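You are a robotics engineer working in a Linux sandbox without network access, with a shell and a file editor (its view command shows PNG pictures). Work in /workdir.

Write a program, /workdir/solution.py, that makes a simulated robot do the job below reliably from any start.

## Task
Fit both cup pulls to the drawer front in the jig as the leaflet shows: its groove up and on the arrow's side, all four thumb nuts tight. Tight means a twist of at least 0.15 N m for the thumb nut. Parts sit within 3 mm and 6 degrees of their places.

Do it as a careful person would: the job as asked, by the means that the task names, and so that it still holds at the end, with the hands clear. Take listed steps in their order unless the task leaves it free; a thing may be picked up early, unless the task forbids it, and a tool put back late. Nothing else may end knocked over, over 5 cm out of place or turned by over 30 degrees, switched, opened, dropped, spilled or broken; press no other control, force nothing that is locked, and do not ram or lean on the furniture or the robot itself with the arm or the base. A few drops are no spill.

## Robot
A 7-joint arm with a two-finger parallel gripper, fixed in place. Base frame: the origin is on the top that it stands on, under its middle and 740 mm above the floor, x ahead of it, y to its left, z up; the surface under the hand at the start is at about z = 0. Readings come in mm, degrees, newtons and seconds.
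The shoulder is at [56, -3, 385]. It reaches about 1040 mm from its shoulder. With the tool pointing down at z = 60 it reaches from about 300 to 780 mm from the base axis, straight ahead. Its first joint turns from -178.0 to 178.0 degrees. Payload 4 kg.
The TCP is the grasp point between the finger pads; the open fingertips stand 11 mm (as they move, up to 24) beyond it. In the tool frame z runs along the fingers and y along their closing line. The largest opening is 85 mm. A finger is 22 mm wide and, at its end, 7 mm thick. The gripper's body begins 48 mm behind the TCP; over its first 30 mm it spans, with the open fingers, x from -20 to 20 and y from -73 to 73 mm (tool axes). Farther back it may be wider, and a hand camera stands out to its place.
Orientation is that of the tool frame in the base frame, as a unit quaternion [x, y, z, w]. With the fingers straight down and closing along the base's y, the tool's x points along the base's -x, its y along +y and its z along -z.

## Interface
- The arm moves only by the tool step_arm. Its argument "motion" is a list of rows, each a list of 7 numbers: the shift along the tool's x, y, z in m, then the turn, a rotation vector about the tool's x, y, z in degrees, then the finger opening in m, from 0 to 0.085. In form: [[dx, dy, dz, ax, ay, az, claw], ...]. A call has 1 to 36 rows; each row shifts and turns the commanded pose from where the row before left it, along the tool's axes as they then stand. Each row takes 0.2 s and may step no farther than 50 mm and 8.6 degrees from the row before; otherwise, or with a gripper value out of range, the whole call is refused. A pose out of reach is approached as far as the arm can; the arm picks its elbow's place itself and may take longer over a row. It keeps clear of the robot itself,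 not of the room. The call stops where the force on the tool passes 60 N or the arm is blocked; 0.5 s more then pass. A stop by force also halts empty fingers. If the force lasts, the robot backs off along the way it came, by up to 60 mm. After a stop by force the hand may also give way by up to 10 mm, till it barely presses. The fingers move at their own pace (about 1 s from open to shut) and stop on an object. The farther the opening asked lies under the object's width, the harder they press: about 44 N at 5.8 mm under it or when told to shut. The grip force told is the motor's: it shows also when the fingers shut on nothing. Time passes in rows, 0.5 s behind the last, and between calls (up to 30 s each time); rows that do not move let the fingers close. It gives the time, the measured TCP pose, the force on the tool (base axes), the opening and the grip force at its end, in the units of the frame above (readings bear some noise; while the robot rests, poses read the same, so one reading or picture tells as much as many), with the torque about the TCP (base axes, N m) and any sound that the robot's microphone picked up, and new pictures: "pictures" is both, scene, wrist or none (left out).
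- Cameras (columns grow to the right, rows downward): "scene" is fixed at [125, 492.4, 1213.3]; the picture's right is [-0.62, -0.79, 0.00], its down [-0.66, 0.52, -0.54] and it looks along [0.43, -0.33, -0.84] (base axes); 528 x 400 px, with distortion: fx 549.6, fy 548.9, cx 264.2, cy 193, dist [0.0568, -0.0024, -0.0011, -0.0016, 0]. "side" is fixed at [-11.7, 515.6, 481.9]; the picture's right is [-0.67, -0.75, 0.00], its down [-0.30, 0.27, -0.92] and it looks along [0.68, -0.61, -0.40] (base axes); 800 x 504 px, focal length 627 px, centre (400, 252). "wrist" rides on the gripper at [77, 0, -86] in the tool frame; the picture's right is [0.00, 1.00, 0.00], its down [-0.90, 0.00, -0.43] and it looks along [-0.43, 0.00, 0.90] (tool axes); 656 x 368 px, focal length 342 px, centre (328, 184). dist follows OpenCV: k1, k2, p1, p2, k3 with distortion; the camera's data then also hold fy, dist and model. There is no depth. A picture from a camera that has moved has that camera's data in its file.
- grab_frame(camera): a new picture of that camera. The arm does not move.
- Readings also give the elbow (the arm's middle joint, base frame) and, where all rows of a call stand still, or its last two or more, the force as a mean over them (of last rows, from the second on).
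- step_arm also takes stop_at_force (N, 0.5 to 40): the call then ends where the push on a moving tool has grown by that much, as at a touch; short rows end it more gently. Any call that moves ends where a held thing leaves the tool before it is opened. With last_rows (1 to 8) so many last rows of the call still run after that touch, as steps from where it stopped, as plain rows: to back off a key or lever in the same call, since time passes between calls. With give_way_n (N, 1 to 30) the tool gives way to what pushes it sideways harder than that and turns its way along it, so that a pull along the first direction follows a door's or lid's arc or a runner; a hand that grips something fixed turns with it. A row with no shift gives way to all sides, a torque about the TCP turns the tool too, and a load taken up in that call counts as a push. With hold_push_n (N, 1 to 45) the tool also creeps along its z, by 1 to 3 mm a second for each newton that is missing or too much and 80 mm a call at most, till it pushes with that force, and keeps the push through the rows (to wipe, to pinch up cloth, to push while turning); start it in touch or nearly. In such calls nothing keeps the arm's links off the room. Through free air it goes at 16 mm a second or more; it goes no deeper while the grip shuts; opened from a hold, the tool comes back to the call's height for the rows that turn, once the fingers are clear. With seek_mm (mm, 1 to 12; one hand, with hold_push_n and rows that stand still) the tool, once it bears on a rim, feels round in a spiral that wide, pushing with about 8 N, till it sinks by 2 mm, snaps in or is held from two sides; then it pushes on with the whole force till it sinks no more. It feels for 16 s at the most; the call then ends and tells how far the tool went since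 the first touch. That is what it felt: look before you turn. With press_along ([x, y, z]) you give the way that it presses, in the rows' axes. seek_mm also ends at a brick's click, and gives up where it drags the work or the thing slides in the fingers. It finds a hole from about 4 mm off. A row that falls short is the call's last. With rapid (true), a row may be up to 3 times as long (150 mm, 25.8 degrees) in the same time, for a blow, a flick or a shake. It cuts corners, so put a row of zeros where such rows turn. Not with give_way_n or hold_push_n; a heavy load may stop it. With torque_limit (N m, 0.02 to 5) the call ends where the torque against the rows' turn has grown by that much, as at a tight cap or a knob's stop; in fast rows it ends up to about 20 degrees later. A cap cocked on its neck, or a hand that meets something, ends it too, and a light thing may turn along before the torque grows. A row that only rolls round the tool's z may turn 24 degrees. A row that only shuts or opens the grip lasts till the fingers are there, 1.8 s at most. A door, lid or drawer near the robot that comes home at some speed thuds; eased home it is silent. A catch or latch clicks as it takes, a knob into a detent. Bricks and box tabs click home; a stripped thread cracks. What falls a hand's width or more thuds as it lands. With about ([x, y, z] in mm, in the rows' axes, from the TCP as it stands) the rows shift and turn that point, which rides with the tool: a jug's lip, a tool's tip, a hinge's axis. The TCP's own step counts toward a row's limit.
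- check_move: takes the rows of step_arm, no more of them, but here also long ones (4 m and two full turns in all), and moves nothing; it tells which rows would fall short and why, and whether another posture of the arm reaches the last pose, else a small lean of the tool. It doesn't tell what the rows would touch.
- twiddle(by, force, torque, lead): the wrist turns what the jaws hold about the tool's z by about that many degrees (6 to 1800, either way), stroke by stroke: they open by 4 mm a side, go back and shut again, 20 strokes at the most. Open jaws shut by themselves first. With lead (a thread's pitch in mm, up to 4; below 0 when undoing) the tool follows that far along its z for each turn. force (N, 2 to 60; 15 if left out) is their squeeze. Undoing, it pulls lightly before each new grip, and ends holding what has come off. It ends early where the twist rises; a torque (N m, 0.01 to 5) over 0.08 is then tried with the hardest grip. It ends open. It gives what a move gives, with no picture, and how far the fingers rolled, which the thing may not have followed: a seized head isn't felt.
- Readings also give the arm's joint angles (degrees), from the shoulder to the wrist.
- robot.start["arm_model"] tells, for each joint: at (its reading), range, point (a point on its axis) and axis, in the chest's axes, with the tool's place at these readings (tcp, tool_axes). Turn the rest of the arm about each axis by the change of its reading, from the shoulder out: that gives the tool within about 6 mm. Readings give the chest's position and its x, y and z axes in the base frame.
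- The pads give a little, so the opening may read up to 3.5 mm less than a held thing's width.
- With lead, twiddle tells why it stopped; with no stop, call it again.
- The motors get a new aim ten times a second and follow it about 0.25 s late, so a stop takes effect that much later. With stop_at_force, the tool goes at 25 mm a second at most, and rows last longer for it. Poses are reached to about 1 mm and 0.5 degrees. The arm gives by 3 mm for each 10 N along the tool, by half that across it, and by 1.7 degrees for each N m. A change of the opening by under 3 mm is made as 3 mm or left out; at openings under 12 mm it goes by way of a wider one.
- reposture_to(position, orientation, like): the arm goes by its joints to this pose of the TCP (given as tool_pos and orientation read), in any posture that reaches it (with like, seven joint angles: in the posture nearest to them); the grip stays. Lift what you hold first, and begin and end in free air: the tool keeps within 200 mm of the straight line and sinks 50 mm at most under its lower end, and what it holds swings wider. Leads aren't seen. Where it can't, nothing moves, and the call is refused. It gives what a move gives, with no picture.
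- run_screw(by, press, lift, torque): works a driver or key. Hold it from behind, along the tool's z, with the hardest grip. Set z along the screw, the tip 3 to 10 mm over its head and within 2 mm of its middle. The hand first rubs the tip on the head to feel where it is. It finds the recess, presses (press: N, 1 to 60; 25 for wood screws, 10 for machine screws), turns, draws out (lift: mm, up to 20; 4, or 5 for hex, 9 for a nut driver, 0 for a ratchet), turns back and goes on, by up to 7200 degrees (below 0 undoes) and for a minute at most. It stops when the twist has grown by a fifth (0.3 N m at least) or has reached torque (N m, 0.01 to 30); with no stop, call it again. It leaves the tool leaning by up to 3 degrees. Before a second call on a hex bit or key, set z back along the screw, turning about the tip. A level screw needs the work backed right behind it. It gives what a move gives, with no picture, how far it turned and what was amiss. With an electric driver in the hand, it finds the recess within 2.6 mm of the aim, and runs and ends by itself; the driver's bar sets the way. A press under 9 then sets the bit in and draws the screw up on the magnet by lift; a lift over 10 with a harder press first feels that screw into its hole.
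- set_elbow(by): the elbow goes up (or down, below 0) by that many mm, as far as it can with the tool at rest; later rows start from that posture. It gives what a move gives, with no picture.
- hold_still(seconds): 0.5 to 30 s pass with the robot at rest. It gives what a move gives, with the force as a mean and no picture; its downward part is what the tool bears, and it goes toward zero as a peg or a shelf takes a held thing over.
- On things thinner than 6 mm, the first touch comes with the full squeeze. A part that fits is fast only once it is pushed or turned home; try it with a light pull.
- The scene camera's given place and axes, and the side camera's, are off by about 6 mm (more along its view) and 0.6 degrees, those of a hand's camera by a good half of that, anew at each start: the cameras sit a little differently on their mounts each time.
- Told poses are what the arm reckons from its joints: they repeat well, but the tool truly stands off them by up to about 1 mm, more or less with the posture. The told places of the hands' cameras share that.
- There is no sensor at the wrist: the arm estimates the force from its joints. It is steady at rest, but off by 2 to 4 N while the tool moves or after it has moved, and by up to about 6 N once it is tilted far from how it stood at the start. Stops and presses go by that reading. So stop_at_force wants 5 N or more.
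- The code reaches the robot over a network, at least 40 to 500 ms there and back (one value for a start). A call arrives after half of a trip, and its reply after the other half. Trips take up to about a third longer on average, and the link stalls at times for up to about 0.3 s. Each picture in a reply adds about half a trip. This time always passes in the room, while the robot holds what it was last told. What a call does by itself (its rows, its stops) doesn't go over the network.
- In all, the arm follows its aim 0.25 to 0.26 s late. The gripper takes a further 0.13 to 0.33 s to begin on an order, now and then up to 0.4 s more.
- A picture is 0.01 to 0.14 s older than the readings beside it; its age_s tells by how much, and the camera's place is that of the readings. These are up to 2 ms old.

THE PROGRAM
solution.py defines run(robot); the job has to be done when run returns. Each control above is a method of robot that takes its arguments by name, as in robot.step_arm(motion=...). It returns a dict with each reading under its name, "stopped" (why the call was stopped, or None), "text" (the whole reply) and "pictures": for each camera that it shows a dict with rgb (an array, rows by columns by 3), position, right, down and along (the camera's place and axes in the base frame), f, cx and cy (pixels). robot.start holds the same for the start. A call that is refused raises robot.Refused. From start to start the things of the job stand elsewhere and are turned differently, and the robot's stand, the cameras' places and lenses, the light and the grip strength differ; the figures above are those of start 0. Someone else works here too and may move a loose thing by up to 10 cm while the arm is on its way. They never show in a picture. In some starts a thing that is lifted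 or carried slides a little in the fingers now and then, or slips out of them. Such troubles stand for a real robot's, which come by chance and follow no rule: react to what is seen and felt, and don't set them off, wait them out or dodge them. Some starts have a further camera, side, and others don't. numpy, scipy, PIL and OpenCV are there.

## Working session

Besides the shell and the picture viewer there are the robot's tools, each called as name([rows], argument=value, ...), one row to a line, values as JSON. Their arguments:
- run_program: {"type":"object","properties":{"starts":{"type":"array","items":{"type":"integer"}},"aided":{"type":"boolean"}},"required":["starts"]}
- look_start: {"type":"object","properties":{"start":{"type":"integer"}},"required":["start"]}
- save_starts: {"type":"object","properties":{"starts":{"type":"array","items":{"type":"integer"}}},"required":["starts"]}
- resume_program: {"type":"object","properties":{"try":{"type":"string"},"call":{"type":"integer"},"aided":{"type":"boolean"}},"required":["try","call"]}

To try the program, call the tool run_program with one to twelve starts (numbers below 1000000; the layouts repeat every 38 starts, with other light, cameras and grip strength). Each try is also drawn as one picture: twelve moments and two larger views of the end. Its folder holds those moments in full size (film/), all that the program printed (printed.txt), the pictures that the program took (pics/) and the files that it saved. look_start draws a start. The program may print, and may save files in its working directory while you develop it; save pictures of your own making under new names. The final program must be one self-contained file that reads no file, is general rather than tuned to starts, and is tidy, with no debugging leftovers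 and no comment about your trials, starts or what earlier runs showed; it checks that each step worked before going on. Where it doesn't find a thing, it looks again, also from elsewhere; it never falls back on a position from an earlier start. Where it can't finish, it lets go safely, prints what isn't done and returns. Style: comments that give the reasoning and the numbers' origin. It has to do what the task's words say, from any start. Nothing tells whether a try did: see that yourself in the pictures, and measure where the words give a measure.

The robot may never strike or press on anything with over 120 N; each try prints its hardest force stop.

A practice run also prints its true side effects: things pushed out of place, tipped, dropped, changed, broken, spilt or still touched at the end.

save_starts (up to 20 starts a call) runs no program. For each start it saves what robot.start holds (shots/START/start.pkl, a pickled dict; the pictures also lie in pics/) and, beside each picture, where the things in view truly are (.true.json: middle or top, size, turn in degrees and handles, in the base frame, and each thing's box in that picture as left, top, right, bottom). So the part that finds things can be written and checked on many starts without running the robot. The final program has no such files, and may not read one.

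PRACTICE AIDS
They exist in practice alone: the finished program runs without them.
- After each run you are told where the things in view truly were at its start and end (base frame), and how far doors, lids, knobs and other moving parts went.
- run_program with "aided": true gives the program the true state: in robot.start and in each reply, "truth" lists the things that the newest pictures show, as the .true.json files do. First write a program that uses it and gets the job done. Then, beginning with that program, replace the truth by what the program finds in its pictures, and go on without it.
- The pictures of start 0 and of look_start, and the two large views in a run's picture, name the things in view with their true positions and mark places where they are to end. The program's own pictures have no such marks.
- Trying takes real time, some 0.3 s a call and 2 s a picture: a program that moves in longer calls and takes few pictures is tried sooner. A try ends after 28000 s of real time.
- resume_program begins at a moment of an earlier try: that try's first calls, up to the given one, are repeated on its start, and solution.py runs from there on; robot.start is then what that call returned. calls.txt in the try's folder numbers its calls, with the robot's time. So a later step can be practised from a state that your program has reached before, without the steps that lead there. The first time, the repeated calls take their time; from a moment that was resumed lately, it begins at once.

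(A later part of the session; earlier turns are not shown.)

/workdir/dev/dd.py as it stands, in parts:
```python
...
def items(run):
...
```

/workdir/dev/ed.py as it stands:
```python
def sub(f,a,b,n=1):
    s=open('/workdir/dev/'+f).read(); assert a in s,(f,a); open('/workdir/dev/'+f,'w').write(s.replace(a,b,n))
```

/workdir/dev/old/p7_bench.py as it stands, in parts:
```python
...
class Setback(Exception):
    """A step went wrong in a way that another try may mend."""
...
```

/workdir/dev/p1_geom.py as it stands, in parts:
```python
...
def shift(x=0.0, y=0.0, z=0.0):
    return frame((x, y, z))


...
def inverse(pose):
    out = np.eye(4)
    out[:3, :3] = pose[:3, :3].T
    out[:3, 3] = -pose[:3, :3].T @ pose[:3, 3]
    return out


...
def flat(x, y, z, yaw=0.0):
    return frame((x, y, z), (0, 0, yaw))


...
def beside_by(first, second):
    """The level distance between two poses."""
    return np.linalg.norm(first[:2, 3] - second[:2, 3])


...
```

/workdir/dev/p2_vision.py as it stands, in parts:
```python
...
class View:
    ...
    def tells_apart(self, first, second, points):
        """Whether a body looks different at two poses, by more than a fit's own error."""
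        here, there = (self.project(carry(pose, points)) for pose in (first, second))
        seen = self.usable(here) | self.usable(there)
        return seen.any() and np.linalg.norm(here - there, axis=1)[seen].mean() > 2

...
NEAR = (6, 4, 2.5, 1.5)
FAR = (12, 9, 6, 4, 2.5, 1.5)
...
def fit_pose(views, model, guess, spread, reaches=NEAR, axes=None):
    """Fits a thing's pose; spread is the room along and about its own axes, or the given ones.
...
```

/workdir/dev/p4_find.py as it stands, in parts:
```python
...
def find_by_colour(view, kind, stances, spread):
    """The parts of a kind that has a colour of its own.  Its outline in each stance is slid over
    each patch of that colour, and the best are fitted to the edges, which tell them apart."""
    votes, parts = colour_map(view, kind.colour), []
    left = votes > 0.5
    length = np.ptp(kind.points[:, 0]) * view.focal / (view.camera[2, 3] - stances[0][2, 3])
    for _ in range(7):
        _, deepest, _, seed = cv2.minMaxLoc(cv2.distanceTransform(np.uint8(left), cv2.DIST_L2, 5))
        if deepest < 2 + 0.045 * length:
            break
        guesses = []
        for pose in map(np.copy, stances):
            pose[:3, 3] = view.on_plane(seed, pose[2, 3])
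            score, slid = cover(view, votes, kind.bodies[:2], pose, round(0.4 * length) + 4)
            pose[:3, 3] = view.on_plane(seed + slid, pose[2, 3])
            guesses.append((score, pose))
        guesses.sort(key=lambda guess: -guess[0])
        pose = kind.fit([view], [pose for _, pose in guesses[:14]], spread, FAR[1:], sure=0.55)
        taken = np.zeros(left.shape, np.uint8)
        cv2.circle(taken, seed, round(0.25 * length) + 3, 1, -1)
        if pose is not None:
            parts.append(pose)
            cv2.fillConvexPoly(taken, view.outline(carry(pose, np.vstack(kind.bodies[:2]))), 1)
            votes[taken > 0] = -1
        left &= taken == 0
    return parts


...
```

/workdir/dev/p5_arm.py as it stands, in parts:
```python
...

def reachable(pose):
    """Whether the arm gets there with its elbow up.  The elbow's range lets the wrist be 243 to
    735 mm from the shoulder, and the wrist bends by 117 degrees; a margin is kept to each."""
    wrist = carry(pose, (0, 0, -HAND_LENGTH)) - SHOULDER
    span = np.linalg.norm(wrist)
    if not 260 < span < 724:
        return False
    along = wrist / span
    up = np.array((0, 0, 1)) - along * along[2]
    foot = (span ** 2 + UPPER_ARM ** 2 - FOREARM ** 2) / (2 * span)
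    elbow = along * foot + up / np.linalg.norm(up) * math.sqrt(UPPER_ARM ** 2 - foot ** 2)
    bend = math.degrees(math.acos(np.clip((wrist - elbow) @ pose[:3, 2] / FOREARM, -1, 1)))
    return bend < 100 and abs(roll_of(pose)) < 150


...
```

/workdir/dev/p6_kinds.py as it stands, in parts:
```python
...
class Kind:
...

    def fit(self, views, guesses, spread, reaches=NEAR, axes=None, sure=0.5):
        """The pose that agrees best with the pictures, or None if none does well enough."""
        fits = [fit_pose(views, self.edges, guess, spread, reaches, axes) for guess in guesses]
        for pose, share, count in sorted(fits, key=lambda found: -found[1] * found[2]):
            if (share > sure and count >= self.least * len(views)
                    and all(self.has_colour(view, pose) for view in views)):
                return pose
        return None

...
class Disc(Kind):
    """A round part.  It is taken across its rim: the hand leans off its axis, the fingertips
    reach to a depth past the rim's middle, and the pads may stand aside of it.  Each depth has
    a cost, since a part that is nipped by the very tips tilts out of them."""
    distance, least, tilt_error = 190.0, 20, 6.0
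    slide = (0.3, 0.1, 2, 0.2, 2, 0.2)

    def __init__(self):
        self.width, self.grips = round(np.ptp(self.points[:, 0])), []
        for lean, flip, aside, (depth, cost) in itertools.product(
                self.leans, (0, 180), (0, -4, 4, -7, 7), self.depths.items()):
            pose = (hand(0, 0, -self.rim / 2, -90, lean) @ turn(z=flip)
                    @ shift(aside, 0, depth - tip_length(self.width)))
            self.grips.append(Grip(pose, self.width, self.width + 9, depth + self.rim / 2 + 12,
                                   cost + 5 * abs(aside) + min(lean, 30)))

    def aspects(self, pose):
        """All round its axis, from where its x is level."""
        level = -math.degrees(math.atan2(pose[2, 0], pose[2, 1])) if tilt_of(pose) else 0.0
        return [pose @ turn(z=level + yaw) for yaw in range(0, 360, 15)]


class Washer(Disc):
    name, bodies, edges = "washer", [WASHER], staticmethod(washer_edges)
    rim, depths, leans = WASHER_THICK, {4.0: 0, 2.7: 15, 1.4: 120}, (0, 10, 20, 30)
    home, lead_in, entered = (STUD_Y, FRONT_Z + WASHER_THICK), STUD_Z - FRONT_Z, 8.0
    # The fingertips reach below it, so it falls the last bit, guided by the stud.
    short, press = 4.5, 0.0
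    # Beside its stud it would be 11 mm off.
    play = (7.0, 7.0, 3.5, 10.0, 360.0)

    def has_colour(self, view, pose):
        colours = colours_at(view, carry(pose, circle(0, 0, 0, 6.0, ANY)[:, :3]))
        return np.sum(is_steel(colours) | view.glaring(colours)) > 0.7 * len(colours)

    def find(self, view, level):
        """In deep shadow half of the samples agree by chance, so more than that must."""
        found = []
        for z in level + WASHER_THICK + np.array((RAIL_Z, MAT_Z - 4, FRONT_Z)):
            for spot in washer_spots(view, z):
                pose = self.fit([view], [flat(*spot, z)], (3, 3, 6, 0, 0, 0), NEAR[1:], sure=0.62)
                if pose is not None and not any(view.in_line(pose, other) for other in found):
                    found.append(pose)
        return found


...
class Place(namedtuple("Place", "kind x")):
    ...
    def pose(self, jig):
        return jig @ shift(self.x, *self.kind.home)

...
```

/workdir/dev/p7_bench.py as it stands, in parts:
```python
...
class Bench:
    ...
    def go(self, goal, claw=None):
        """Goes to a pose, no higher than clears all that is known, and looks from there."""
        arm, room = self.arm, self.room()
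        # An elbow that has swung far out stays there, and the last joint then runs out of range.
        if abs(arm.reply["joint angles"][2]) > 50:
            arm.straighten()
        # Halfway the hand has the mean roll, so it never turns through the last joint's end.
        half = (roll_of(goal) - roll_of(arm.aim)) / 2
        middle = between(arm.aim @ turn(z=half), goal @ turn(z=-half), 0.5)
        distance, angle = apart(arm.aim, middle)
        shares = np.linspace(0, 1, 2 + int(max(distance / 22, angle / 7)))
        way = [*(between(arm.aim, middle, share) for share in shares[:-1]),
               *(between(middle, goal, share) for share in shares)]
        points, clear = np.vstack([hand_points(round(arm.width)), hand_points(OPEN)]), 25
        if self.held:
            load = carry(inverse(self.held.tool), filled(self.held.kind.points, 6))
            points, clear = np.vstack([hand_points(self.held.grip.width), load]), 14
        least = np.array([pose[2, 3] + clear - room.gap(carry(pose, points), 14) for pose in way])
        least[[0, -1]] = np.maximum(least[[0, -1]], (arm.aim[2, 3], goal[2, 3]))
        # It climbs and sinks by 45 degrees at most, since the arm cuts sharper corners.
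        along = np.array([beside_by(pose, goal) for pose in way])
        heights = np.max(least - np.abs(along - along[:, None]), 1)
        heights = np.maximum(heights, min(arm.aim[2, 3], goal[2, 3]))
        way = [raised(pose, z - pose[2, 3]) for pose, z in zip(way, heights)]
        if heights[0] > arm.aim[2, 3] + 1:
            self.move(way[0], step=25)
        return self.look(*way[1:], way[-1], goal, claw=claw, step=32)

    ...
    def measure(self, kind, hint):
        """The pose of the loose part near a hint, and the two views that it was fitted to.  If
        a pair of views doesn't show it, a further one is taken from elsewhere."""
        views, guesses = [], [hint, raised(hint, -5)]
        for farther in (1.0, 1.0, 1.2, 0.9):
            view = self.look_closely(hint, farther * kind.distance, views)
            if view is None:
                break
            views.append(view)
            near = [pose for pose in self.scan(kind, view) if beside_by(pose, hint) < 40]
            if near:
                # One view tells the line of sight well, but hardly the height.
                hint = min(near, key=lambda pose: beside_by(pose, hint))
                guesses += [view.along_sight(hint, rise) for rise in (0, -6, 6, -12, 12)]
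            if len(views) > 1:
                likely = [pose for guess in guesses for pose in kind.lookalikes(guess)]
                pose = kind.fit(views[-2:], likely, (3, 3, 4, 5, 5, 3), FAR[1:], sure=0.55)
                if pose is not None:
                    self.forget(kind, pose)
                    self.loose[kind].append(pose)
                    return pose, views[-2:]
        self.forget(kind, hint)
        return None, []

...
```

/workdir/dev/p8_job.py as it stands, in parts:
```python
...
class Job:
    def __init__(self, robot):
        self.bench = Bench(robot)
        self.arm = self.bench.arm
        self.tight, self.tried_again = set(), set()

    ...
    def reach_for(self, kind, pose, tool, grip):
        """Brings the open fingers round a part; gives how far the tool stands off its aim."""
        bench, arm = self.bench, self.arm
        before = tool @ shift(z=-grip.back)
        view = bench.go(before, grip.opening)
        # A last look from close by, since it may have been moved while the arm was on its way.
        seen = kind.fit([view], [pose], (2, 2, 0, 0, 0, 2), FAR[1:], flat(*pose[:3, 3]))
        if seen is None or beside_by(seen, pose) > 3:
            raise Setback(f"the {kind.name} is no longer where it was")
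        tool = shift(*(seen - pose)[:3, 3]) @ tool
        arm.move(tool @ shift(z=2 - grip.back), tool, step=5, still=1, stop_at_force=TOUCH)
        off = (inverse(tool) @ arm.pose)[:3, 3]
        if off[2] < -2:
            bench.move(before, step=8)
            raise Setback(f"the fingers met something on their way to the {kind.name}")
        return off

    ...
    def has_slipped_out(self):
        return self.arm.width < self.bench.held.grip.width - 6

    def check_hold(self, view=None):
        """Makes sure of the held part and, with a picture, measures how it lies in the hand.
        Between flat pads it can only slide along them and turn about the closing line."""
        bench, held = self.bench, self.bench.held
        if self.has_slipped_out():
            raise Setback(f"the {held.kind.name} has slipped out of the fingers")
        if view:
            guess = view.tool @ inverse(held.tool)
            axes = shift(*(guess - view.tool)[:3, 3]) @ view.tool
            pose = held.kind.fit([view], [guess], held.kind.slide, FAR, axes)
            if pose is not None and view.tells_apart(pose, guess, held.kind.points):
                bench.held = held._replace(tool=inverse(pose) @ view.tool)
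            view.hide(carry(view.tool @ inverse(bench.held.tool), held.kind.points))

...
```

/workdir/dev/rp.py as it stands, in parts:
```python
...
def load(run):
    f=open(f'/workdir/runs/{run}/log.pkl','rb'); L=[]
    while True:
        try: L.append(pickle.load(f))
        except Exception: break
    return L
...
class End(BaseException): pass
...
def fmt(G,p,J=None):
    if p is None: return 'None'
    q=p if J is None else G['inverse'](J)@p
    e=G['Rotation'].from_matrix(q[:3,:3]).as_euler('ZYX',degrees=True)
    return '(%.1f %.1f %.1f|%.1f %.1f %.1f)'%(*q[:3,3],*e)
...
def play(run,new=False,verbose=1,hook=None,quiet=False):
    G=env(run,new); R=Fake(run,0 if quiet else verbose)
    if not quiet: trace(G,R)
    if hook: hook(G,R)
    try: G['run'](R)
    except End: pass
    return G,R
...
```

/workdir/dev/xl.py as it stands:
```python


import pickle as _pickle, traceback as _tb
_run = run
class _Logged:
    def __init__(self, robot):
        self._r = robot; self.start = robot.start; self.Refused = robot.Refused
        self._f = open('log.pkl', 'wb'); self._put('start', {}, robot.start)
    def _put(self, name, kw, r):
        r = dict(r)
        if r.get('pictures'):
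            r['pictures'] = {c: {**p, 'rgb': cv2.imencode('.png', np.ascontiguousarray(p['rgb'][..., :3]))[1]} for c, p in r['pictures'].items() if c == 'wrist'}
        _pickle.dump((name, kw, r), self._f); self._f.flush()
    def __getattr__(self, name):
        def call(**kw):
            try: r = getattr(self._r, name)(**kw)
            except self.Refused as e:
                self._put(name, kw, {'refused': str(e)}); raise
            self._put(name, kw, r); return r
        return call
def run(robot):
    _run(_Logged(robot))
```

```bash
cd /workdir/dev; cat > ed1.py <<'E'
from ed import sub
sub('p8_job.py','''        seen = kind.fit([view], [pose], (2, 2, 0, 0, 0, 2), FAR[1:], flat(*pose[:3, 3]))
        if seen is None or beside_by(seen, pose) > 3:
            raise Setback(f"the {kind.name} is no longer where it was")
        tool = shift(*(seen - pose)[:3, 3]) @ tool
''','''        # If it has been measured there anew after such a miss, it is only hard to see from here.
        seen, share, _ = fit_pose([view], kind.edges, pose, (2, 2, 0, 0, 0, 2), FAR[1:],
                                  shift(*pose[:3, 3]))
        if share > 0.5 and beside_by(seen, pose) < 3:
            tool = shift(*(seen - pose)[:3, 3]) @ tool
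        elif all(beside_by(pose, other) > 3 for other in self.missed):
            self.missed.append(pose)
            raise Setback(f"the {kind.name} isn't seen where it was")
''')
sub('p8_job.py','self.tight, self.tried_again = set(), set()','self.tight, self.tried_again, self.missed = set(), set(), []')
sub('p8_job.py','''            pose = held.kind.fit([view], [guess], held.kind.slide, FAR, axes)
            if pose is not None and view.tells_apart(pose, guess, held.kind.points):
''','''            pose, share, count = fit_pose([view], kind.edges, guess, kind.slide, FAR, axes)
            if share > 0.5 and count >= kind.least and view.tells_apart(pose, guess, kind.points):
''')
sub('p8_job.py','''        bench, held = self.bench, self.bench.held
        if self.has_slipped_out():
            raise Setback(f"the {held.kind.name} has slipped out of the fingers")''','''        bench, held, kind = self.bench, self.bench.held, self.bench.held.kind
        if self.has_slipped_out():
            raise Setback(f"the {kind.name} has slipped out of the fingers")''')
sub('p8_job.py','inverse(bench.held.tool), held.kind.points))','inverse(bench.held.tool), kind.points))')
sub('p6_kinds.py','''    def fit(self, views, guesses, spread, reaches=NEAR, axes=None, sure=0.5):''','''    def fit(self, views, guesses, spread, reaches=FAR[1:], sure=0.55):''')
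sub('p6_kinds.py','guess, spread, reaches, axes) for','guess, spread, reaches) for')
sub('p4_find.py','guesses[:14]], spread, FAR[1:], sure=0.55)','guesses[:14]], spread)')
sub('p7_bench.py','(3, 3, 4, 5, 5, 3), FAR[1:], sure=0.55)','(3, 3, 4, 5, 5, 3))')
sub('p6_kinds.py','distance, least, tilt_error = 190.0, 20, 6.0','distance, least, tilt_error = 190.0, 20, 10.0')
sub('p6_kinds.py','play = (7.0, 7.0, 3.5, 10.0, 360.0)','play = (7.0, 7.0, 3.5, 15.0, 360.0)')
E
python ed1.py; ./mk.sh xl.py
```

```text
(no output)
```

run_program(starts=[0,7,10,31,3,13,15,16], aided=true)

```text
start 0: the program ran to its end; ended at 1836 s after 401 calls; force stops 0; side effects: none; picture: runs/020_start0/film.png
truly, at the start (base frame, mm): drawer front middle [650.0, -143.0, 27.0], turned 180.0 degrees; copper cup pull middle [944.0, -77.0, 30.0], turned -102.0 degrees; copper cup pull middle [915.0, 25.0, 41.0], turned 180.0 degrees; thick washer middle [415.0, -110.0, 19.0], turned 180.0 degrees; thick washer middle [355.0, -110.0, 19.0], turned 180.0 degrees; thick washer middle [415.0, -55.0, 19.0], turned 180.0 degrees; thick washer middle [355.0, -55.0, 19.0], turned 180.0 degrees; thumb nut middle [415.0, 15.0, 16.0], turned 180.0 degrees; thumb nut middle [355.0, 15.0, 16.0], turned 180.0 degrees; thumb nut middle [415.0, 75.0, 16.0], turned 180.0 degrees; thumb nut middle [355.0, 75.0, 16.0], turned 180.0 degrees; drawer leaflet middle [680.0, -331.0, 133.0], turned 172.0 degrees
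truly, at the end (base frame, mm): drawer front middle [645.0, -41.0, 63.0], turned 179.0 degrees; copper cup pull middle [570.0, -39.0, 57.0], turned 179.0 degrees; copper cup pull middle [719.0, -42.0, 57.0], turned 178.0 degrees; thick washer middle [688.0, -47.0, 72.0], turned -179.0 degrees; thick washer middle [538.0, -45.0, 72.0], turned 164.0 degrees; thick washer middle [751.0, -48.0, 72.0], turned 175.0 degrees; thick washer middle [602.0, -46.0, 72.0], turned -180.0 degrees; thumb nut middle [751.0, -49.0, 80.0], turned 162.0 degrees; thumb nut middle [602.0, -46.0, 80.0], turned 157.0 degrees; thumb nut middle [687.0, -47.0, 80.0], turned 140.0 degrees; thumb nut middle [538.0, -45.0, 80.0], turned 141.0 degrees; pull jig middle [645.0, -41.0, 32.0], turned 179.0 degrees; drawer project board middle [650.0, -20.0, 19.0], turned 180.0 degrees
Setback: the pull at +75 mm along the jig doesn't go in.
Setback: the pull isn't seen where it was.
Done.

start 7: the program ran to its end; ended at 1396 s after 275 calls; force stops 0; side effects: none; picture: runs/020_start7/film.png
truly, at the start (base frame, mm): drawer front middle [600.0, -143.0, 27.0], turned -180.0 degrees; copper cup pull middle [865.0, -90.0, 41.0], turned -180.0 degrees; copper cup pull middle [865.0, 25.0, 41.0], turned -180.0 degrees; thick washer middle [365.0, -110.0, 19.0], turned -180.0 degrees; thick washer middle [305.0, -110.0, 19.0], turned -180.0 degrees; thick washer middle [365.0, -55.0, 19.0], turned -180.0 degrees; thick washer middle [305.0, -55.0, 19.0], turned -180.0 degrees; thumb nut middle [365.0, 15.0, 16.0], turned 180.0 degrees; thumb nut middle [305.0, 15.0, 16.0], turned 180.0 degrees; thumb nut middle [365.0, 75.0, 16.0], turned 180.0 degrees; thumb nut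 middle [305.0, 75.0, 16.0], turned 180.0 degrees; drawer leaflet middle [569.0, -350.0, 133.0], turned -175.0 degrees
truly, at the end (base frame, mm): drawer front middle [600.0, -40.0, 63.0], turned -179.0 degrees; copper cup pull middle [674.0, -40.0, 57.0], turned -180.0 degrees; copper cup pull middle [525.0, -40.0, 57.0], turned -180.0 degrees; thick washer middle [643.0, -46.0, 72.0], turned 171.0 degrees; thick washer middle [493.0, -46.0, 72.0], turned 163.0 degrees; thick washer middle [707.0, -45.0, 72.0], turned 165.0 degrees; thick washer middle [557.0, -47.0, 72.0], turned 165.0 degrees; thumb nut middle [706.0, -46.0, 80.0], turned 140.0 degrees; thumb nut middle [642.0, -46.0, 80.0], turned 125.0 degrees; thumb nut middle [557.0, -46.0, 80.0], turned 121.0 degrees; thumb nut middle [493.0, -46.0, 80.0], turned 123.0 degrees; pull jig middle [600.0, -40.0, 32.0], turned 180.0 degrees; drawer project board middle [600.0, -20.0, 19.0], turned 180.0 degrees
Done.

start 10: the program ran to its end; ended at 1528 s after 310 calls; force stops 0; side effects: none; picture: runs/020_start10/film.png
truly, at the start (base frame, mm): drawer front middle [600.0, -193.0, 27.0], turned -180.0 degrees; copper cup pull middle [865.0, -140.0, 41.0], turned -180.0 degrees; copper cup pull middle [865.0, -25.0, 41.0], turned -180.0 degrees; thick washer middle [365.0, -160.0, 19.0], turned -180.0 degrees; thick washer middle [305.0, -160.0, 19.0], turned -180.0 degrees; thick washer middle [365.0, -105.0, 19.0], turned -180.0 degrees; thick washer middle [305.0, -105.0, 19.0], turned -180.0 degrees; thumb nut middle [382.0, -18.0, 16.0], turned 133.0 degrees; thumb nut middle [305.0, -35.0, 16.0], turned 180.0 degrees; thumb nut middle [365.0, 25.0, 16.0], turned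 180.0 degrees; thumb nut middle [305.0, 25.0, 16.0], turned 180.0 degrees
truly, at the end (base frame, mm): drawer front middle [600.0, -92.0, 63.0], turned -180.0 degrees; copper cup pull middle [674.0, -91.0, 57.0], turned 180.0 degrees; copper cup pull middle [524.0, -91.0, 57.0], turned 179.0 degrees; thick washer middle [642.0, -98.0, 72.0], turned 129.0 degrees; thick washer middle [492.0, -97.0, 72.0], turned 165.0 degrees; thick washer middle [706.0, -98.0, 72.0], turned 158.0 degrees; thick washer middle [556.0, -98.0, 72.0], turned -173.0 degrees; thumb nut middle [706.0, -97.0, 80.0], turned 95.0 degrees; thumb nut middle [492.0, -97.0, 80.0], turned 157.0 degrees; thumb nut middle [642.0, -97.0, 80.0], turned 150.0 degrees; thumb nut middle [556.0, -97.0, 80.0], turned 139.0 degrees; pull jig middle [599.0, -91.0, 32.0], turned -180.0 degrees; drawer project board middle [600.0, -70.0, 19.0], turned 180.0 degrees
Setback: a move fell short (out of reach).
Setback: a move fell short (stopped in row 5: the held thing left the tool; the commanded pose is now the measured one).
Setback: a move fell short (stopped in row 5: the held thing left the tool; the commanded pose is now the measured one).
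Setback: the thumb nut isn't seen where it was.
Done.

start 31: the program ran to its end; ended at 4175 s after 678 calls; force stops 0; side effects: none; picture: runs/020_start31/film.png
truly, at the start (base frame, mm): drawer front middle [650.0, -143.0, 27.0], turned 180.0 degrees; copper cup pull middle [915.0, -90.0, 41.0], turned 180.0 degrees; copper cup pull middle [900.0, 2.0, 32.0], turned 103.0 degrees; thick washer middle [415.0, -110.0, 19.0], turned 180.0 degrees; thick washer middle [355.0, -110.0, 19.0], turned 180.0 degrees; thick washer middle [415.0, -55.0, 19.0], turned 180.0 degrees; thick washer middle [355.0, -55.0, 19.0], turned 180.0 degrees; thumb nut middle [415.0, 15.0, 16.0], turned 180.0 degrees; thumb nut middle [355.0, 15.0, 16.0], turned 180.0 degrees; thumb nut middle [415.0, 75.0, 16.0], turned 180.0 degrees; thumb nut middle [351.0, 63.0, 16.0], turned 103.0 degrees; pull jig middle [650.0, -40.0, 32.0], turned -180.0 degrees; drawer project board middle [650.0, -20.0, 19.0], turned -180.0 degrees; drawer leaflet middle [660.0, -336.0, 133.0], turned -178.0 degrees
truly, at the end (base frame, mm): drawer front middle [648.0, -40.0, 63.0], turned 179.0 degrees; copper cup pull middle [574.0, -39.0, 57.0], turned 180.0 degrees; copper cup pull middle [724.0, -41.0, 57.0], turned 180.0 degrees; thick washer middle [692.0, -47.0, 72.0], turned 180.0 degrees; thick washer middle [355.0, -110.0, 19.0], turned 180.0 degrees; thick washer middle [756.0, -47.0, 72.0], turned 176.0 degrees; thick washer middle [355.0, -55.0, 19.0], turned 180.0 degrees; thumb nut middle [415.0, 15.0, 16.0], turned 180.0 degrees; thumb nut middle [355.0, 15.0, 16.0], turned 180.0 degrees; thumb nut middle [415.0, 75.0, 16.0], turned 180.0 degrees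; thumb nut middle [351.0, 63.0, 16.0], turned 103.0 degrees; pull jig middle [650.0, -40.0, 32.0], turned 180.0 degrees; drawer project board middle [650.0, -20.0, 19.0], turned 180.0 degrees; drawer leaflet middle [660.0, -336.0, 133.0], turned -178.0 degrees
Setback: a move fell short (out of reach).
Setback: a move fell short (out of reach).
Setback: a move fell short (out of reach).
Setback: no loose washer can be found and taken.
Setback: no loose washer can be found and taken.
Setback: no loose washer can be found and taken.
Setback: no loose washer can be found and taken.
Setback: the washer isn't seen where it was.
Setback: no loose washer can be found and taken.
Setback: the fingers didn't close on the washer as meant.
Setback: the washer isn't seen where it was.
Setback: no loose washer can be found and taken.
Setback: the fingers didn't close on the washer as meant.
Setback: the fingers didn't close on the washer as meant.
Stopped: 6 tries have failed.
Not done: 2 x washer to fit, 4 x thumb nut to fit, 4 x thumb nut to tighten.

start 3: the program ran to its end; ended at 1422 s after 275 calls; force stops 0; side effects: none; picture: runs/020_start3/film.png
truly, at the start (base frame, mm): drawer front middle [600.0, -43.0, 27.0], turned -180.0 degrees; copper cup pull middle [865.0, 10.0, 41.0], turned -180.0 degrees; copper cup pull middle [865.0, 125.0, 41.0], turned -180.0 degrees; thick washer middle [365.0, -10.0, 19.0], turned -180.0 degrees; thick washer middle [305.0, -10.0, 19.0], turned -180.0 degrees; thick washer middle [365.0, 45.0, 19.0], turned -180.0 degrees; thick washer middle [305.0, 45.0, 19.0], turned -180.0 degrees; thumb nut middle [365.0, 115.0, 16.0], turned 180.0 degrees; thumb nut middle [305.0, 115.0, 16.0], turned 180.0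 degrees; thumb nut middle [365.0, 175.0, 16.0], turned 180.0 degrees; thumb nut middle [305.0, 175.0, 16.0], turned 180.0 degrees
truly, at the end (base frame, mm): drawer front middle [597.0, 57.0, 63.0], turned -180.0 degrees; copper cup pull middle [671.0, 58.0, 57.0], turned 180.0 degrees; copper cup pull middle [521.0, 58.0, 57.0], turned 180.0 degrees; thick washer middle [639.0, 52.0, 72.0], turned -154.0 degrees; thick washer middle [489.0, 51.0, 72.0], turned -173.0 degrees; thick washer middle [703.0, 51.0, 72.0], turned -168.0 degrees; thick washer middle [554.0, 51.0, 72.0], turned -176.0 degrees; thumb nut middle [553.0, 52.0, 80.0], turned 147.0 degrees; thumb nut middle [639.0, 52.0, 80.0], turned 146.0 degrees; thumb nut middle [703.0, 52.0, 80.0], turned 141.0 degrees; thumb nut middle [489.0, 52.0, 80.0], turned 137.0 degrees; pull jig middle [596.0, 58.0, 32.0], turned 180.0 degrees; drawer project board middle [600.0, 80.0, 19.0], turned 180.0 degrees
Setback: a move fell short (out of reach).
Done.

start 13: the program ran to its end; ended at 1822 s after 299 calls; force stops 0; side effects: none; picture: runs/020_start13/film.png
truly, at the start (base frame, mm): drawer front middle [600.0, -143.0, 27.0], turned -180.0 degrees; copper cup pull middle [865.0, -90.0, 41.0], turned -180.0 degrees; copper cup pull middle [865.0, 25.0, 41.0], turned -180.0 degrees; thick washer middle [365.0, -110.0, 19.0], turned -180.0 degrees; thick washer middle [305.0, -110.0, 19.0], turned -180.0 degrees; thick washer middle [365.0, -55.0, 19.0], turned -180.0 degrees; thick washer middle [305.0, -55.0, 19.0], turned -180.0 degrees; thumb nut middle [365.0, 15.0, 16.0], turned 180.0 degrees; thumb nut middle [305.0, 15.0, 16.0], turned 180.0 degrees; thumb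 nut middle [365.0, 75.0, 16.0], turned 180.0 degrees; thumb nut middle [305.0, 75.0, 16.0], turned 180.0 degrees; pull jig middle [600.0, -40.0, 32.0], turned -180.0 degrees; drawer project board middle [600.0, -20.0, 19.0], turned -180.0 degrees; drawer leaflet middle [611.0, -338.0, 133.0], turned 176.0 degrees
truly, at the end (base frame, mm): drawer front middle [601.0, -41.0, 63.0], turned 180.0 degrees; copper cup pull middle [675.0, -42.0, 57.0], turned 179.0 degrees; copper cup pull middle [525.0, -40.0, 57.0], turned 179.0 degrees; thick washer middle [643.0, -48.0, 72.0], turned -174.0 degrees; thick washer middle [493.0, -46.0, 72.0], turned -172.0 degrees; thick washer middle [707.0, -49.0, 72.0], turned -170.0 degrees; thick washer middle [557.0, -47.0, 72.0], turned 164.0 degrees; thumb nut middle [707.0, -48.0, 80.0], turned 148.0 degrees; thumb nut middle [557.0, -47.0, 80.0], turned 138.0 degrees; thumb nut middle [643.0, -47.0, 80.0], turned 121.0 degrees; thumb nut middle [493.0, -46.0, 80.0], turned 130.0 degrees; pull jig middle [600.0, -41.0, 32.0], turned 180.0 degrees; drawer project board middle [600.0, -20.0, 19.0], turned 180.0 degrees
Setback: a move fell short (out of reach).
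Setback: a move fell short (out of reach).
Done.

start 15: the program ran to its end; ended at 1615 s after 310 calls; force stops 0; side effects: none; picture: runs/020_start15/film.png
truly, at the start (base frame, mm): drawer front middle [650.0, -193.0, 27.0], turned -180.0 degrees; copper cup pull middle [915.0, -140.0, 41.0], turned -180.0 degrees; copper cup pull middle [915.0, -25.0, 41.0], turned -180.0 degrees; thick washer middle [415.0, -160.0, 19.0], turned -180.0 degrees; thick washer middle [355.0, -160.0, 19.0], turned -180.0 degrees; thick washer middle [415.0, -105.0, 19.0], turned -180.0 degrees; thick washer middle [355.0, -105.0, 19.0], turned -180.0 degrees; thumb nut middle [415.0, -35.0, 16.0], turned 180.0 degrees; thumb nut middle [355.0, -35.0, 16.0], turned 180.0 degrees; thumb nut middle [415.0, 25.0, 16.0], turned 180.0 degrees; thumb nut middle [337.0, 11.0, 16.0], turned -161.0 degrees; pull jig middle [650.0, -90.0, 32.0], turned -180.0 degrees; drawer project board middle [650.0, -70.0, 19.0], turned -180.0 degrees
truly, at the end (base frame, mm): drawer front middle [650.0, -91.0, 63.0], turned 180.0 degrees; copper cup pull middle [724.0, -91.0, 57.0], turned 179.0 degrees; copper cup pull middle [574.0, -90.0, 57.0], turned 179.0 degrees; thick washer middle [692.0, -97.0, 72.0], turned 167.0 degrees; thick washer middle [542.0, -96.0, 72.0], turned 166.0 degrees; thick washer middle [757.0, -97.0, 72.0], turned 172.0 degrees; thick washer middle [606.0, -97.0, 72.0], turned -172.0 degrees; thumb nut middle [756.0, -97.0, 80.0], turned 141.0 degrees; thumb nut middle [606.0, -96.0, 80.0], turned 147.0 degrees; thumb nut middle [692.0, -96.0, 80.0], turned 142.0 degrees; thumb nut middle [542.0, -96.0, 80.0], turned 162.0 degrees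; pull jig middle [650.0, -90.0, 32.0], turned 180.0 degrees; drawer project board middle [650.0, -70.0, 19.0], turned 180.0 degrees
Done.

start 16: the program ran to its end; ended at 1576 s after 298 calls; force stops 0; side effects: none; picture: runs/020_start16/film.png
truly, at the start (base frame, mm): drawer front middle [600.0, -143.0, 27.0], turned -180.0 degrees; copper cup pull middle [865.0, -90.0, 41.0], turned -180.0 degrees; copper cup pull middle [865.0, 25.0, 41.0], turned -180.0 degrees; thick washer middle [365.0, -110.0, 19.0], turned -180.0 degrees; thick washer middle [305.0, -110.0, 19.0], turned -180.0 degrees; thick washer middle [365.0, -55.0, 19.0], turned -180.0 degrees; thick washer middle [305.0, -55.0, 19.0], turned -180.0 degrees; thumb nut middle [365.0, 15.0, 16.0], turned 180.0 degrees; thumb nut middle [305.0, 15.0, 16.0], turned 180.0 degrees; thumb nut middle [346.0, 57.0, 16.0], turned -85.0 degrees; thumb nut middle [305.0, 75.0, 16.0], turned 180.0 degrees; pull jig middle [600.0, -40.0, 32.0], turned -180.0 degrees; drawer project board middle [600.0, -20.0, 19.0], turned -180.0 degrees
truly, at the end (base frame, mm): drawer front middle [601.0, -40.0, 63.0], turned 180.0 degrees; copper cup pull middle [675.0, -40.0, 57.0], turned 180.0 degrees; copper cup pull middle [525.0, -39.0, 57.0], turned 180.0 degrees; thick washer middle [643.0, -46.0, 72.0], turned -169.0 degrees; thick washer middle [493.0, -45.0, 72.0], turned 179.0 degrees; thick washer middle [706.0, -47.0, 72.0], turned 179.0 degrees; thick washer middle [557.0, -46.0, 72.0], turned 180.0 degrees; thumb nut middle [707.0, -47.0, 80.0], turned 159.0 degrees; thumb nut middle [557.0, -46.0, 80.0], turned 147.0 degrees; thumb nut middle [643.0, -46.0, 80.0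], turned -112.0 degrees; thumb nut middle [493.0, -45.0, 80.0], turned 141.0 degrees; pull jig middle [600.0, -40.0, 32.0], turned 180.0 degrees; drawer project board middle [600.0, -20.0, 19.0], turned 180.0 degrees
Done.
```

```bash
cd /workdir/dev; cat > oor.py <<'E'
from rp import *
def hook(G,R):
    f=G['Arm'].move
    def g(s,*goals,**k):
        a0=s.aim; ok=f(s,*goals,**k)
        if not ok and not s.reply['stopped']:
            st=[x.name for x in traceback.extract_stack() if x.filename=='sol'][-5:]
            print('#',R.i,st,'from',fmt(G,a0),'goal',fmt(G,goals[-1]),'at',fmt(G,s.pose),'roll %.0f lean %.0f'%(G['roll_of'](goals[-1]),G['lean_of'](goals[-1])),G['reachable'](goals[-1]),np.array(s.reply['joint angles']),s.reply['text'][:200].replace('\n',' '))
            R.n=getattr(R,'n',0)+1
            if R.n>=int(sys.argv[2]): raise End()
        return ok
    G['Arm'].move=g
play(sys.argv[1],hook=hook,quiet=True)
E
(python oor.py 020_start3 1; python oor.py 020_start13 2) > /tmp/o1 2>&1 & (python oor.py 020_start31 3; python oor.py 020_start10 1) > /tmp/o2 2>&1; wait; cat /tmp/o1 /tmp/o2
```

```text
# 29 ['run', 'work', 'fit_part', 'let_go', 'move'] from (667.9 58.4 62.0|-0.3 -15.3 -179.9) goal (657.3 58.3 100.5|-0.3 -15.3 -179.9) at (653.4 65.8 96.2|-0.3 -14.9 -179.6) roll 6 lean 15 True [ 13.8  51.7  11.3  92.  -18.5  23.    8. ] time: 126.7 tool_pos: [653.4, 65.8, 96.2] orientation: [0.992, -0.002, 0.13, -0.003] contact_force: [-0.1, -0.3, -0.2] torque: [0.2, 0.03, 0.09] grip_width: 55.9 gripper_force: 0.1 joint angles: [13.8
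Traceback (most recent call last):
  File "/workdir/dev/oor.py", line 13, in <module>
    play(sys.argv[1],hook=hook,quiet=True)
    ~~~~^^^^^^^^^^^^^^^^^^^^^^^^^^^^^^^^^^
  File "/workdir/dev/rp.py", line 68, in play
    try: G['run'](R)
         ~~~~~~~~^^^
  File "sol", line 1716, in run
  File "sol", line 1704, in work
  File "sol", line 1608, in fit_part
  File "sol", line 1517, in let_go
  File "sol", line 1214, in move
  File "/workdir/dev/oor.py", line 9, in g
    R.n=getattr(R,'n',0)+1
        ~~~~~~~~~~~~~~~~^~
TypeError: unsupported operand type(s) for +: 'function' and 'int'
# 264 ['run', 'work', 'tighten', 'twist', 'move'] from (642.3 -46.8 101.1|160.7 -0.0 179.9) goal (641.8 -47.6 101.1|70.4 0.0 180.0) at (642.4 -46.3 100.6|136.1 -0.3 179.9) roll -75 lean 0 True [  28.2   83.7   87.1   77.   -83.3   88.8 -175.2] time: 1576.5 tool_pos: [642.4, -46.3, 100.6] orientation: [0.374, 0.928, 0.002, -0.002] contact_force: [0.9, -0.4, -0.7] torque: [0.2, 0.16, 0.17] grip_width: 33.8 gripper_force: 0.0 joint angles: [28
Traceback (most recent call last):
  File "/workdir/dev/oor.py", line 13, in <module>
    play(sys.argv[1],hook=hook,quiet=True)
    ~~~~^^^^^^^^^^^^^^^^^^^^^^^^^^^^^^^^^^
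  File "/workdir/dev/rp.py", line 68, in play
    try: G['run'](R)
         ~~~~~~~~^^^
  File "sol", line 1716, in run
  File "sol", line 1704, in work
  File "sol", line 1640, in tighten
  File "sol", line 1630, in twist
  File "sol", line 1214, in move
  File "/workdir/dev/oor.py", line 9, in g
    R.n=getattr(R,'n',0)+1
        ~~~~~~~~~~~~~~~~^~
TypeError: unsupported operand type(s) for +: 'function' and 'int'
# 64 ['run', 'work', 'fit_part', 'let_go', 'move'] from (649.2 -40.2 75.6|-1.8 -0.0 179.9) goal (649.3 -40.1 105.5|-1.7 0.1 179.8) at (644.2 -42.5 101.6|-3.2 0.1 179.8) roll -2 lean 0 True [  1.2  56.3  10.4  75.3 -11.1  49.4   8.7] time: 236.5 tool_pos: [644.2, -42.5, 101.6] orientation: [1.0, -0.028, -0.001, 0.002] contact_force: [0.2, -0.4, 1.0] torque: [0.15, -0.08, 0.01] grip_width: 74.5 gripper_force: 0.0 joint angles: [1.2
Traceback (most recent call last):
  File "/workdir/dev/oor.py", line 13, in <module>
    play(sys.argv[1],hook=hook,quiet=True)
    ~~~~^^^^^^^^^^^^^^^^^^^^^^^^^^^^^^^^^^
  File "/workdir/dev/rp.py", line 68, in play
    try: G['run'](R)
         ~~~~~~~~^^^
  File "sol", line 1716, in run
  File "sol", line 1704, in work
  File "sol", line 1608, in fit_part
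  File "sol", line 1517, in let_go
  File "sol", line 1214, in move
  File "/workdir/dev/oor.py", line 9, in g
    R.n=getattr(R,'n',0)+1
        ~~~~~~~~~~~~~~~~^~
TypeError: unsupported operand type(s) for +: 'function' and 'int'
# 45 ['look_closely', 'look_from', 'go', 'look', 'move'] from (513.6 -89.6 115.3|0.2 -15.2 180.0) goal (517.7 -170.9 196.6|-10.9 0.0 180.0) at (520.1 -165.9 194.0|-9.5 0.3 -179.7) roll -10 lean 0 True [ -9.3  38.5  17.   95.1 -14.4  48.9  23.1] time: 166.1 tool_pos: [520.1, -165.9, 194.0] orientation: [0.997, -0.082, -0.002, -0.004] contact_force: [2.6, 0.2, 0.6] mean force: [2.39, 0.25, 0.71] torque: [0.0, 0.32, 0.05] grip_width: 84.7 gripp
Traceback (most recent call last):
  File "/workdir/dev/oor.py", line 13, in <module>
    play(sys.argv[1],hook=hook,quiet=True)
    ~~~~^^^^^^^^^^^^^^^^^^^^^^^^^^^^^^^^^^
  File "/workdir/dev/rp.py", line 68, in play
    try: G['run'](R)
         ~~~~~~~~^^^
  File "sol", line 1716, in run
  File "sol", line 1704, in work
  File "sol", line 1599, in fit_part
  File "sol", line 1583, in next_move
  File "sol", line 1402, in measure
  File "sol", line 1282, in look_closely
  File "sol", line 1267, in look_from
  File "sol", line 1249, in go
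  File "sol", line 1219, in look
  File "sol", line 1214, in move
  File "/workdir/dev/oor.py", line 9, in g
    R.n=getattr(R,'n',0)+1
        ~~~~~~~~~~~~~~~~^~
TypeError: unsupported operand type(s) for +: 'function' and 'int'
```

```bash
cd /workdir/dev; sed -i "s/R.n=getattr(R,'n',0)+1/N.append(1)/; s/if R.n>=/if len(N)>=/; s/^def hook/N=[]\ndef hook/" oor.py; cat > cl.py <<'E'
from rp import *
L=load(sys.argv[1])
for i in range(int(sys.argv[2]),int(sys.argv[3])+1):
    n,k,r=L[i]
    m=np.array(k.get('motion',[[0]*7])); 
    print(i,n[:7],'n%d'%len(m),'sum',(m[:,:3].sum(0)*1000).round(1),m[:,3:6].sum(0).round(0),'c%.0f'%(m[-1,6]*1000),{a:b for a,b in k.items() if a not in('motion','pictures','press_along','position','orientation','like')},'t%.1f'%r['time'],np.array(r['tool_pos']),'w',r['grip_width'],'F',np.array(r['contact_force']),np.array(r['joint angles']).round().astype(int),(r['stopped'] or '')[:70])
E
python cl.py 020_start3 22 33; python cl.py 020_start31 57 68;  python cl.py 020_start10 41 48
```

```text
22 step_ar n3 sum [-5.7  0.3 19.8] [-0. -0. -0.] c0 {} t99.5 [672.7  61.   68.3] w 41.7 F [ 0.2  0.1 -1.1] [ 13  56  12  88 -20  23   9] 
23 step_ar n3 sum [-0.1  0.4 -0.1] [0. 0. 0.] c0 {} t100.7 [673.   60.3  68.7] w 41.7 F [ 0.   1.3 -0.6] [ 13  56  12  88 -20  23   9] 
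24 step_ar n3 sum [-0.3 -0.1  0.1] [0. 0. 0.] c0 {} t102.0 [672.8  60.7  67.8] w 41.7 F [ 0.1  1.3 -0.4] [ 13  56  11  88 -20  23  10] 
25 step_ar n3 sum [-0.   0.1 -0.2] [-0. -0. -0.] c0 {} t103.4 [672.8  60.5  68.5] w 41.7 F [ 0.5  0.7 -0.1] [ 13  56  11  88 -20  23  10] 
26 step_ar n6 sum [-2.9  0.  10.7] [-0. -0. -0.] c0 {'stop_at_force': 6.0} t105.1 [672.7  59.8  64.2] w 41.7 F [-0.6  0.2 -0.3] [ 12  57  11  88 -20  22  10] stopped in row 5: the force on the tool changed by as much as was aske
27 step_ar n3 sum [0. 0. 0.] [0. 0. 0.] c0 {'hold_push_n': 6.0, 'seek_mm': 3} t122.4 [667.9  58.4  62. ] w 41.7 F [ 6.2 -6.1  5.4] [ 12  56  10  89 -19  21   9] 
28 step_ar n2 sum [0. 0. 0.] [0. 0. 0.] c56 {} t125.0 [667.8  58.4  61.9] w 55.9 F [1.1 0.7 0.7] [ 12  56  10  89 -19  20   9] 
29 step_ar n5 sum [ -0.1   0.  -39.9] [0. 0. 0.] c56 {} t126.7 [653.4  65.8  96.2] w 55.9 F [-0.1 -0.3 -0.2] [ 14  52  11  92 -18  23   8] 
30 step_ar n2 sum [  9.7  -0.2 -36.2] [0. 0. 0.] c56 {} t128.0 [653.2  65.9 134.2] w 55.9 F [0.1 0.1 0.7] [ 15  48  13  92 -17  28   7] 
31 step_ar n12 sum [-157.9   -1.8  -16.6] [  1. -15.  -8.] c85 {} t131.2 [499.4  58.8 127.7] w 84.8 F [-0.6 -0.8  0.8] [ 14  41  10 107 -13  33  12] 
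32 step_ar n14 sum [198.8  23.    0.3] [-0.  0.  2.] c85 {} t134.8 [699.4  59.7 126.5] w 84.8 F [-1.   0.  -0.2] [ 11  61  13  58 -13  62   8] 
33 step_ar n10 sum [-28.3  81.9 -59.4] [0. 0. 0.] c85 {} t137.7 [679.7 -24.7 185.5] w 84.8 F [-0.2  0.6  0.1] [  4  54  13  63 -12  65  15] 
57 step_ar n3 sum [ 1.   0.  21.4] [-0. -0.  0.] c0 {} t207.1 [650.5 -40.1 110.6] w 58.1 F [-0.1 -1.6 -1.6] [  1  56  10  74 -11  51  12] 
58 step_ar n3 sum [-0.1  0.   0.4] [-0. -0.  0.] c0 {} t208.3 [650.2 -40.1 110.6] w 58.1 F [ 1.6 -0.7  0. ] [  1  56  10  74 -11  51  12] 
59 step_ar n3 sum [0.1 0.  0.3] [-0. -0.  0.] c0 {} t209.6 [650.3 -40.3 110.2] w 58.1 F [-1.  -0.2 -0.6] [  1  56  10  74 -11  51  11] 
60 step_ar n3 sum [ 0.  -0.1  0.1] [-0. -0. -0.] c0 {} t210.8 [650.4 -40.1 109.6] w 58.1 F [-2.4 -0.3 -0.5] [  2  56  11  73 -11  52  11] 
61 step_ar n20 sum [ 0.1 -0.  39.9] [ 0.  0. -0.] c0 {'stop_at_force': 6.0} t215.5 [651.2 -40.3  76. ] w 58.1 F [ 1.4 -2.6  1.8] [  1  59  10  74 -12  47  12] stopped in row 20: the force on the tool changed by as much as was ask
62 step_ar n3 sum [0. 0. 0.] [0. 0. 0.] c0 {'hold_push_n': 6.0, 'seek_mm': 3} t232.7 [649.2 -40.2  75.6] w 58.5 F [6.2 0.4 4.1] [  1  59  10  74 -11  47  10] 
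63 step_ar n2 sum [0. 0. 0.] [0. 0. 0.] c74 {} t235.1 [649.2 -40.2  75.5] w 74.5 F [ 0.2 -1.3  1.9] [  1  59  10  74 -11  48  10] 
64 step_ar n4 sum [  0.   -0.  -29.9] [-0. -0. -0.] c74 {} t236.5 [644.2 -42.5 101.6] w 74.5 F [ 0.2 -0.4  1. ] [  1  56  10  75 -11  49   9] 
65 step_ar n1 sum [ -0.    0.  -10.1] [0. 0. 0.] c74 {} t237.4 [644.7 -41.9 112.2] w 74.5 F [-1.2 -2.7  1. ] [  1  55  10  75 -11  51   8] 
66 step_ar n10 sum [-95.5   1.7 -11.9] [0. 0. 1.] c85 {} t240.0 [549.7 -37.5 123.9] w 85.1 F [-0.3 -1.8  0.9] [  2  45  10  97 -11  39  10] 
67 step_ar n14 sum [199.  -13.5  -0.1] [-0.  0. -1.] c85 {} t243.5 [748.7 -38.1 123.9] w 85.1 F [-0.9 -1.1  0.2] [  0  69  11  40 -10  71   4] 
68 step_ar n7 sum [  -0.3   -0.3 -256.3] [ 0. -0. -0.] c85 {} t246.0 [747.7 -38.2 334.5] w 85.1 F [-1.  -1.6  1.3] [ -3  68  13   2 -13 110   0] 
41 step_ar n3 sum [0. 0. 0.] [0. 0. 0.] c0 {'hold_push_n': 6.0, 'seek_mm': 3} t158.3 [524.1 -89.4  60.9] w 41.4 F [-2.5 -5.4  5.9] [-17  49  -5 117 -23   0  37] 
42 step_ar n2 sum [0. 0. 0.] [0. 0. 0.] c56 {} t160.7 [524.1 -89.6  60.8] w 55.9 F [ 0.3 -1.   1.7] [-17  49  -5 117 -23   0  37] 
43 step_ar n5 sum [ -0.    0.2 -39.9] [0. 0. 0.] c56 {} t162.4 [513.6 -84.7  97.1] w 55.9 F [ 0.9 -1.4  0. ] [-16  43  -4 119 -22   5  37] 
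44 step_ar n1 sum [  4.2   0.  -15.3] [0. 0. 0.] c56 {} t163.4 [513.6 -84.8 113.2] w 55.9 F [ 0.1 -1.9  0. ] [-15  40  -2 119 -22   7  36] 
45 step_ar n10 sum [ 22.7  80.2 -79.2] [ -1. -15.  11.] c85 {} t166.1 [ 520.1 -165.9  194. ] w 84.7 F [2.6 0.2 0.6] [ -9  38  17  95 -14  49  23] 
46 step_ar n10 sum [-27.5 -72.7  55.8] [-0.  0.  2.] c85 {} t168.9 [506.6 -89.5 138.6] w 84.7 F [ 1.  -1.4 -0.3] [ -1  41  16 104 -17  37  15] 
47 step_ar n14 sum [196.6 -34.7  -0.1] [ 0.  0. -4.] c85 {} t172.6 [705.8 -89.1 137.9] w 84.7 F [-0.7 -1.5  0.5] [ -1  62  18  55 -17  66   9] 
48 step_ar n14 sum [-172.6  111.   -58.2] [0. 0. 3.] c85 {} t176.3 [ 517.6 -170.7  195.9] w 84.7 F [ 1.1 -0.1 -0.4] [ -9  38  18  96 -14  48  22] 
```

```bash
cd /workdir/dev; cat > sk.py <<'E'
from rp import *
import re
for run in sys.argv[1:]:
    L=load(run); out=[]
    for i,(n,k,r) in enumerate(L):
        if 'hold_push_n' in k:
            p=L[i-1][2]
            out.append('#%d w%.0f z%.1f d%s %.0fs %s'%(i,r['grip_width'],p['tool_pos'][2],(np.array(r['tool_pos'])-p['tool_pos']).round(1),r['time']-p['time'],(r['stopped'] or 'none')[:110]))
    print(run); print('\n'.join('   '+o for o in out))
E
python sk.py $(cd ../runs; ls -d 020_*); python - <<'E'
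from rp import *
L=load('020_start3'); print(L[27][2]['text'][-500:])
E
```

```text
020_start0
   #27 w42 z63.6 d[-4.5 -4.1 -1.6] 17s none
   #44 w42 z63.1 d[-5.  -0.1 -1.7] 14s stopped in row 3: it sank and bears again, or is held from two sides; the commanded pose is now the measured o
   #61 w42 z66.5 d[-1.1 -0.3 -1.9] 17s none
   #70 w42 z65.9 d[-2.8  0.8 -1.1] 17s none
   #79 w42 z67.2 d[-1.9 -8.6 -2.5] 9s none
   #80 w42 z64.7 d[-3.9 -0.5  0.1] 17s none
   #137 w68 z79.1 d[-3.7  2.5 -0.8] 17s none
   #154 w58 z106.0 d[ -3.6   0.2 -31.1] 6s stopped in row 3: it sank and bears again, or is held from two sides; the commanded pose is now the measured o
   #169 w58 z105.9 d[ -3.5   0.1 -31.1] 6s stopped in row 3: it sank and bears again, or is held from two sides; the commanded pose is now the measured o
   #186 w58 z106.4 d[ -1.3  -0.9 -31.2] 6s stopped in row 3: it sank and bears again, or is held from two sides; the commanded pose is now the measured o
020_start10
   #41 w41 z63.7 d[-0.1 -0.8 -2.8] 17s none
   #126 w18 z106.6 d[ -3.7  -0.8 -12.1] 5s stopped in row 3: it sank and bears again, or is held from two sides; the commanded pose is now the measured o
   #198 w22 z112.0 d[-1.1  0.1 -6.9] 8s stopped in row 3: it sank and bears again, or is held from two sides; the commanded pose is now the measured o
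020_start13
   #27 w41 z63.0 d[-2.9  0.2 -2.3] 10s stopped in row 3: it sank and bears again, or is held from two sides; the commanded pose is now the measured o
   #46 w41 z62.1 d[-1.6 -0.8 -1.8] 9s stopped in row 3: it sank and bears again, or is held from two sides; the commanded pose is now the measured o
   #235 w21 z113.0 d[ 1.3  0.4 -7.5] 3s stopped in row 3: it sank and bears again, or is held from two sides; the commanded pose is now the measured o
020_start15
   #92 w18 z106.4 d[ -3.2  -0.2 -11.1] 7s stopped in row 3: it sank and bears again, or is held from two sides; the commanded pose is now the measured o
   #142 w17 z107.5 d[ -2.4  -0.5 -12.3] 7s stopped in row 3: it sank and bears again, or is held from two sides; the commanded pose is now the measured o
   #237 w22 z113.2 d[ 1.4 -0.4 -7.4] 4s stopped in row 3: it sank and bears again, or is held from two sides; the commanded pose is now the measured o
020_start16
   #42 w42 z66.3 d[-3.2  1.1 -4.9] 7s stopped in row 3: it sank and bears again, or is held from two sides; the commanded pose is now the measured o
020_start3
   #27 w42 z64.2 d[-4.8 -1.4 -2.2] 17s none
   #205 w22 z113.6 d[ 0.9  0.4 -7.1] 3s stopped in row 3: it sank and bears again, or is held from two sides; the commanded pose is now the measured o
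020_start31
   #62 w58 z76.0 d[-2.   0.1 -0.4] 17s none
   #425 w18 z100.8 d[-0.2 -0.8 -5.8] 12s stopped in row 3: it sank and bears again, or is held from two sides; the commanded pose is now the measured o
020_start7
   #79 w18 z106.6 d[ -0.8   1.3 -11.5] 3s stopped in row 3: it sank and bears again, or is held from two sides; the commanded pose is now the measured o
pos: [667.9, 58.4, 62.0]
orientation: [0.991, -0.002, 0.133, -0.001]
contact_force: [6.2, -6.1, 5.4]
mean force: [0.95, 0.18, 4.95]
torque: [0.1, 0.54, 0.21]
grip_width: 41.7
gripper_force: 36.9
joint angles: [12.2, 56.4, 10.2, 89.2, -19.1, 20.6, 9.1]
elbow: [404.1, 69.0, 617.0]
joints allow a turn about the tool's z of: [220.0, -230.0]
the tool went since the first touch: [-4.8, -1.8, -1.7]
chest position: [-0.1, 0.1, 385.0]
chest axes: [[1.0, 0.0, 0.0001], [0.0, 1.0, 0.0], [-0.0001, 0.0, 1.0]]
```

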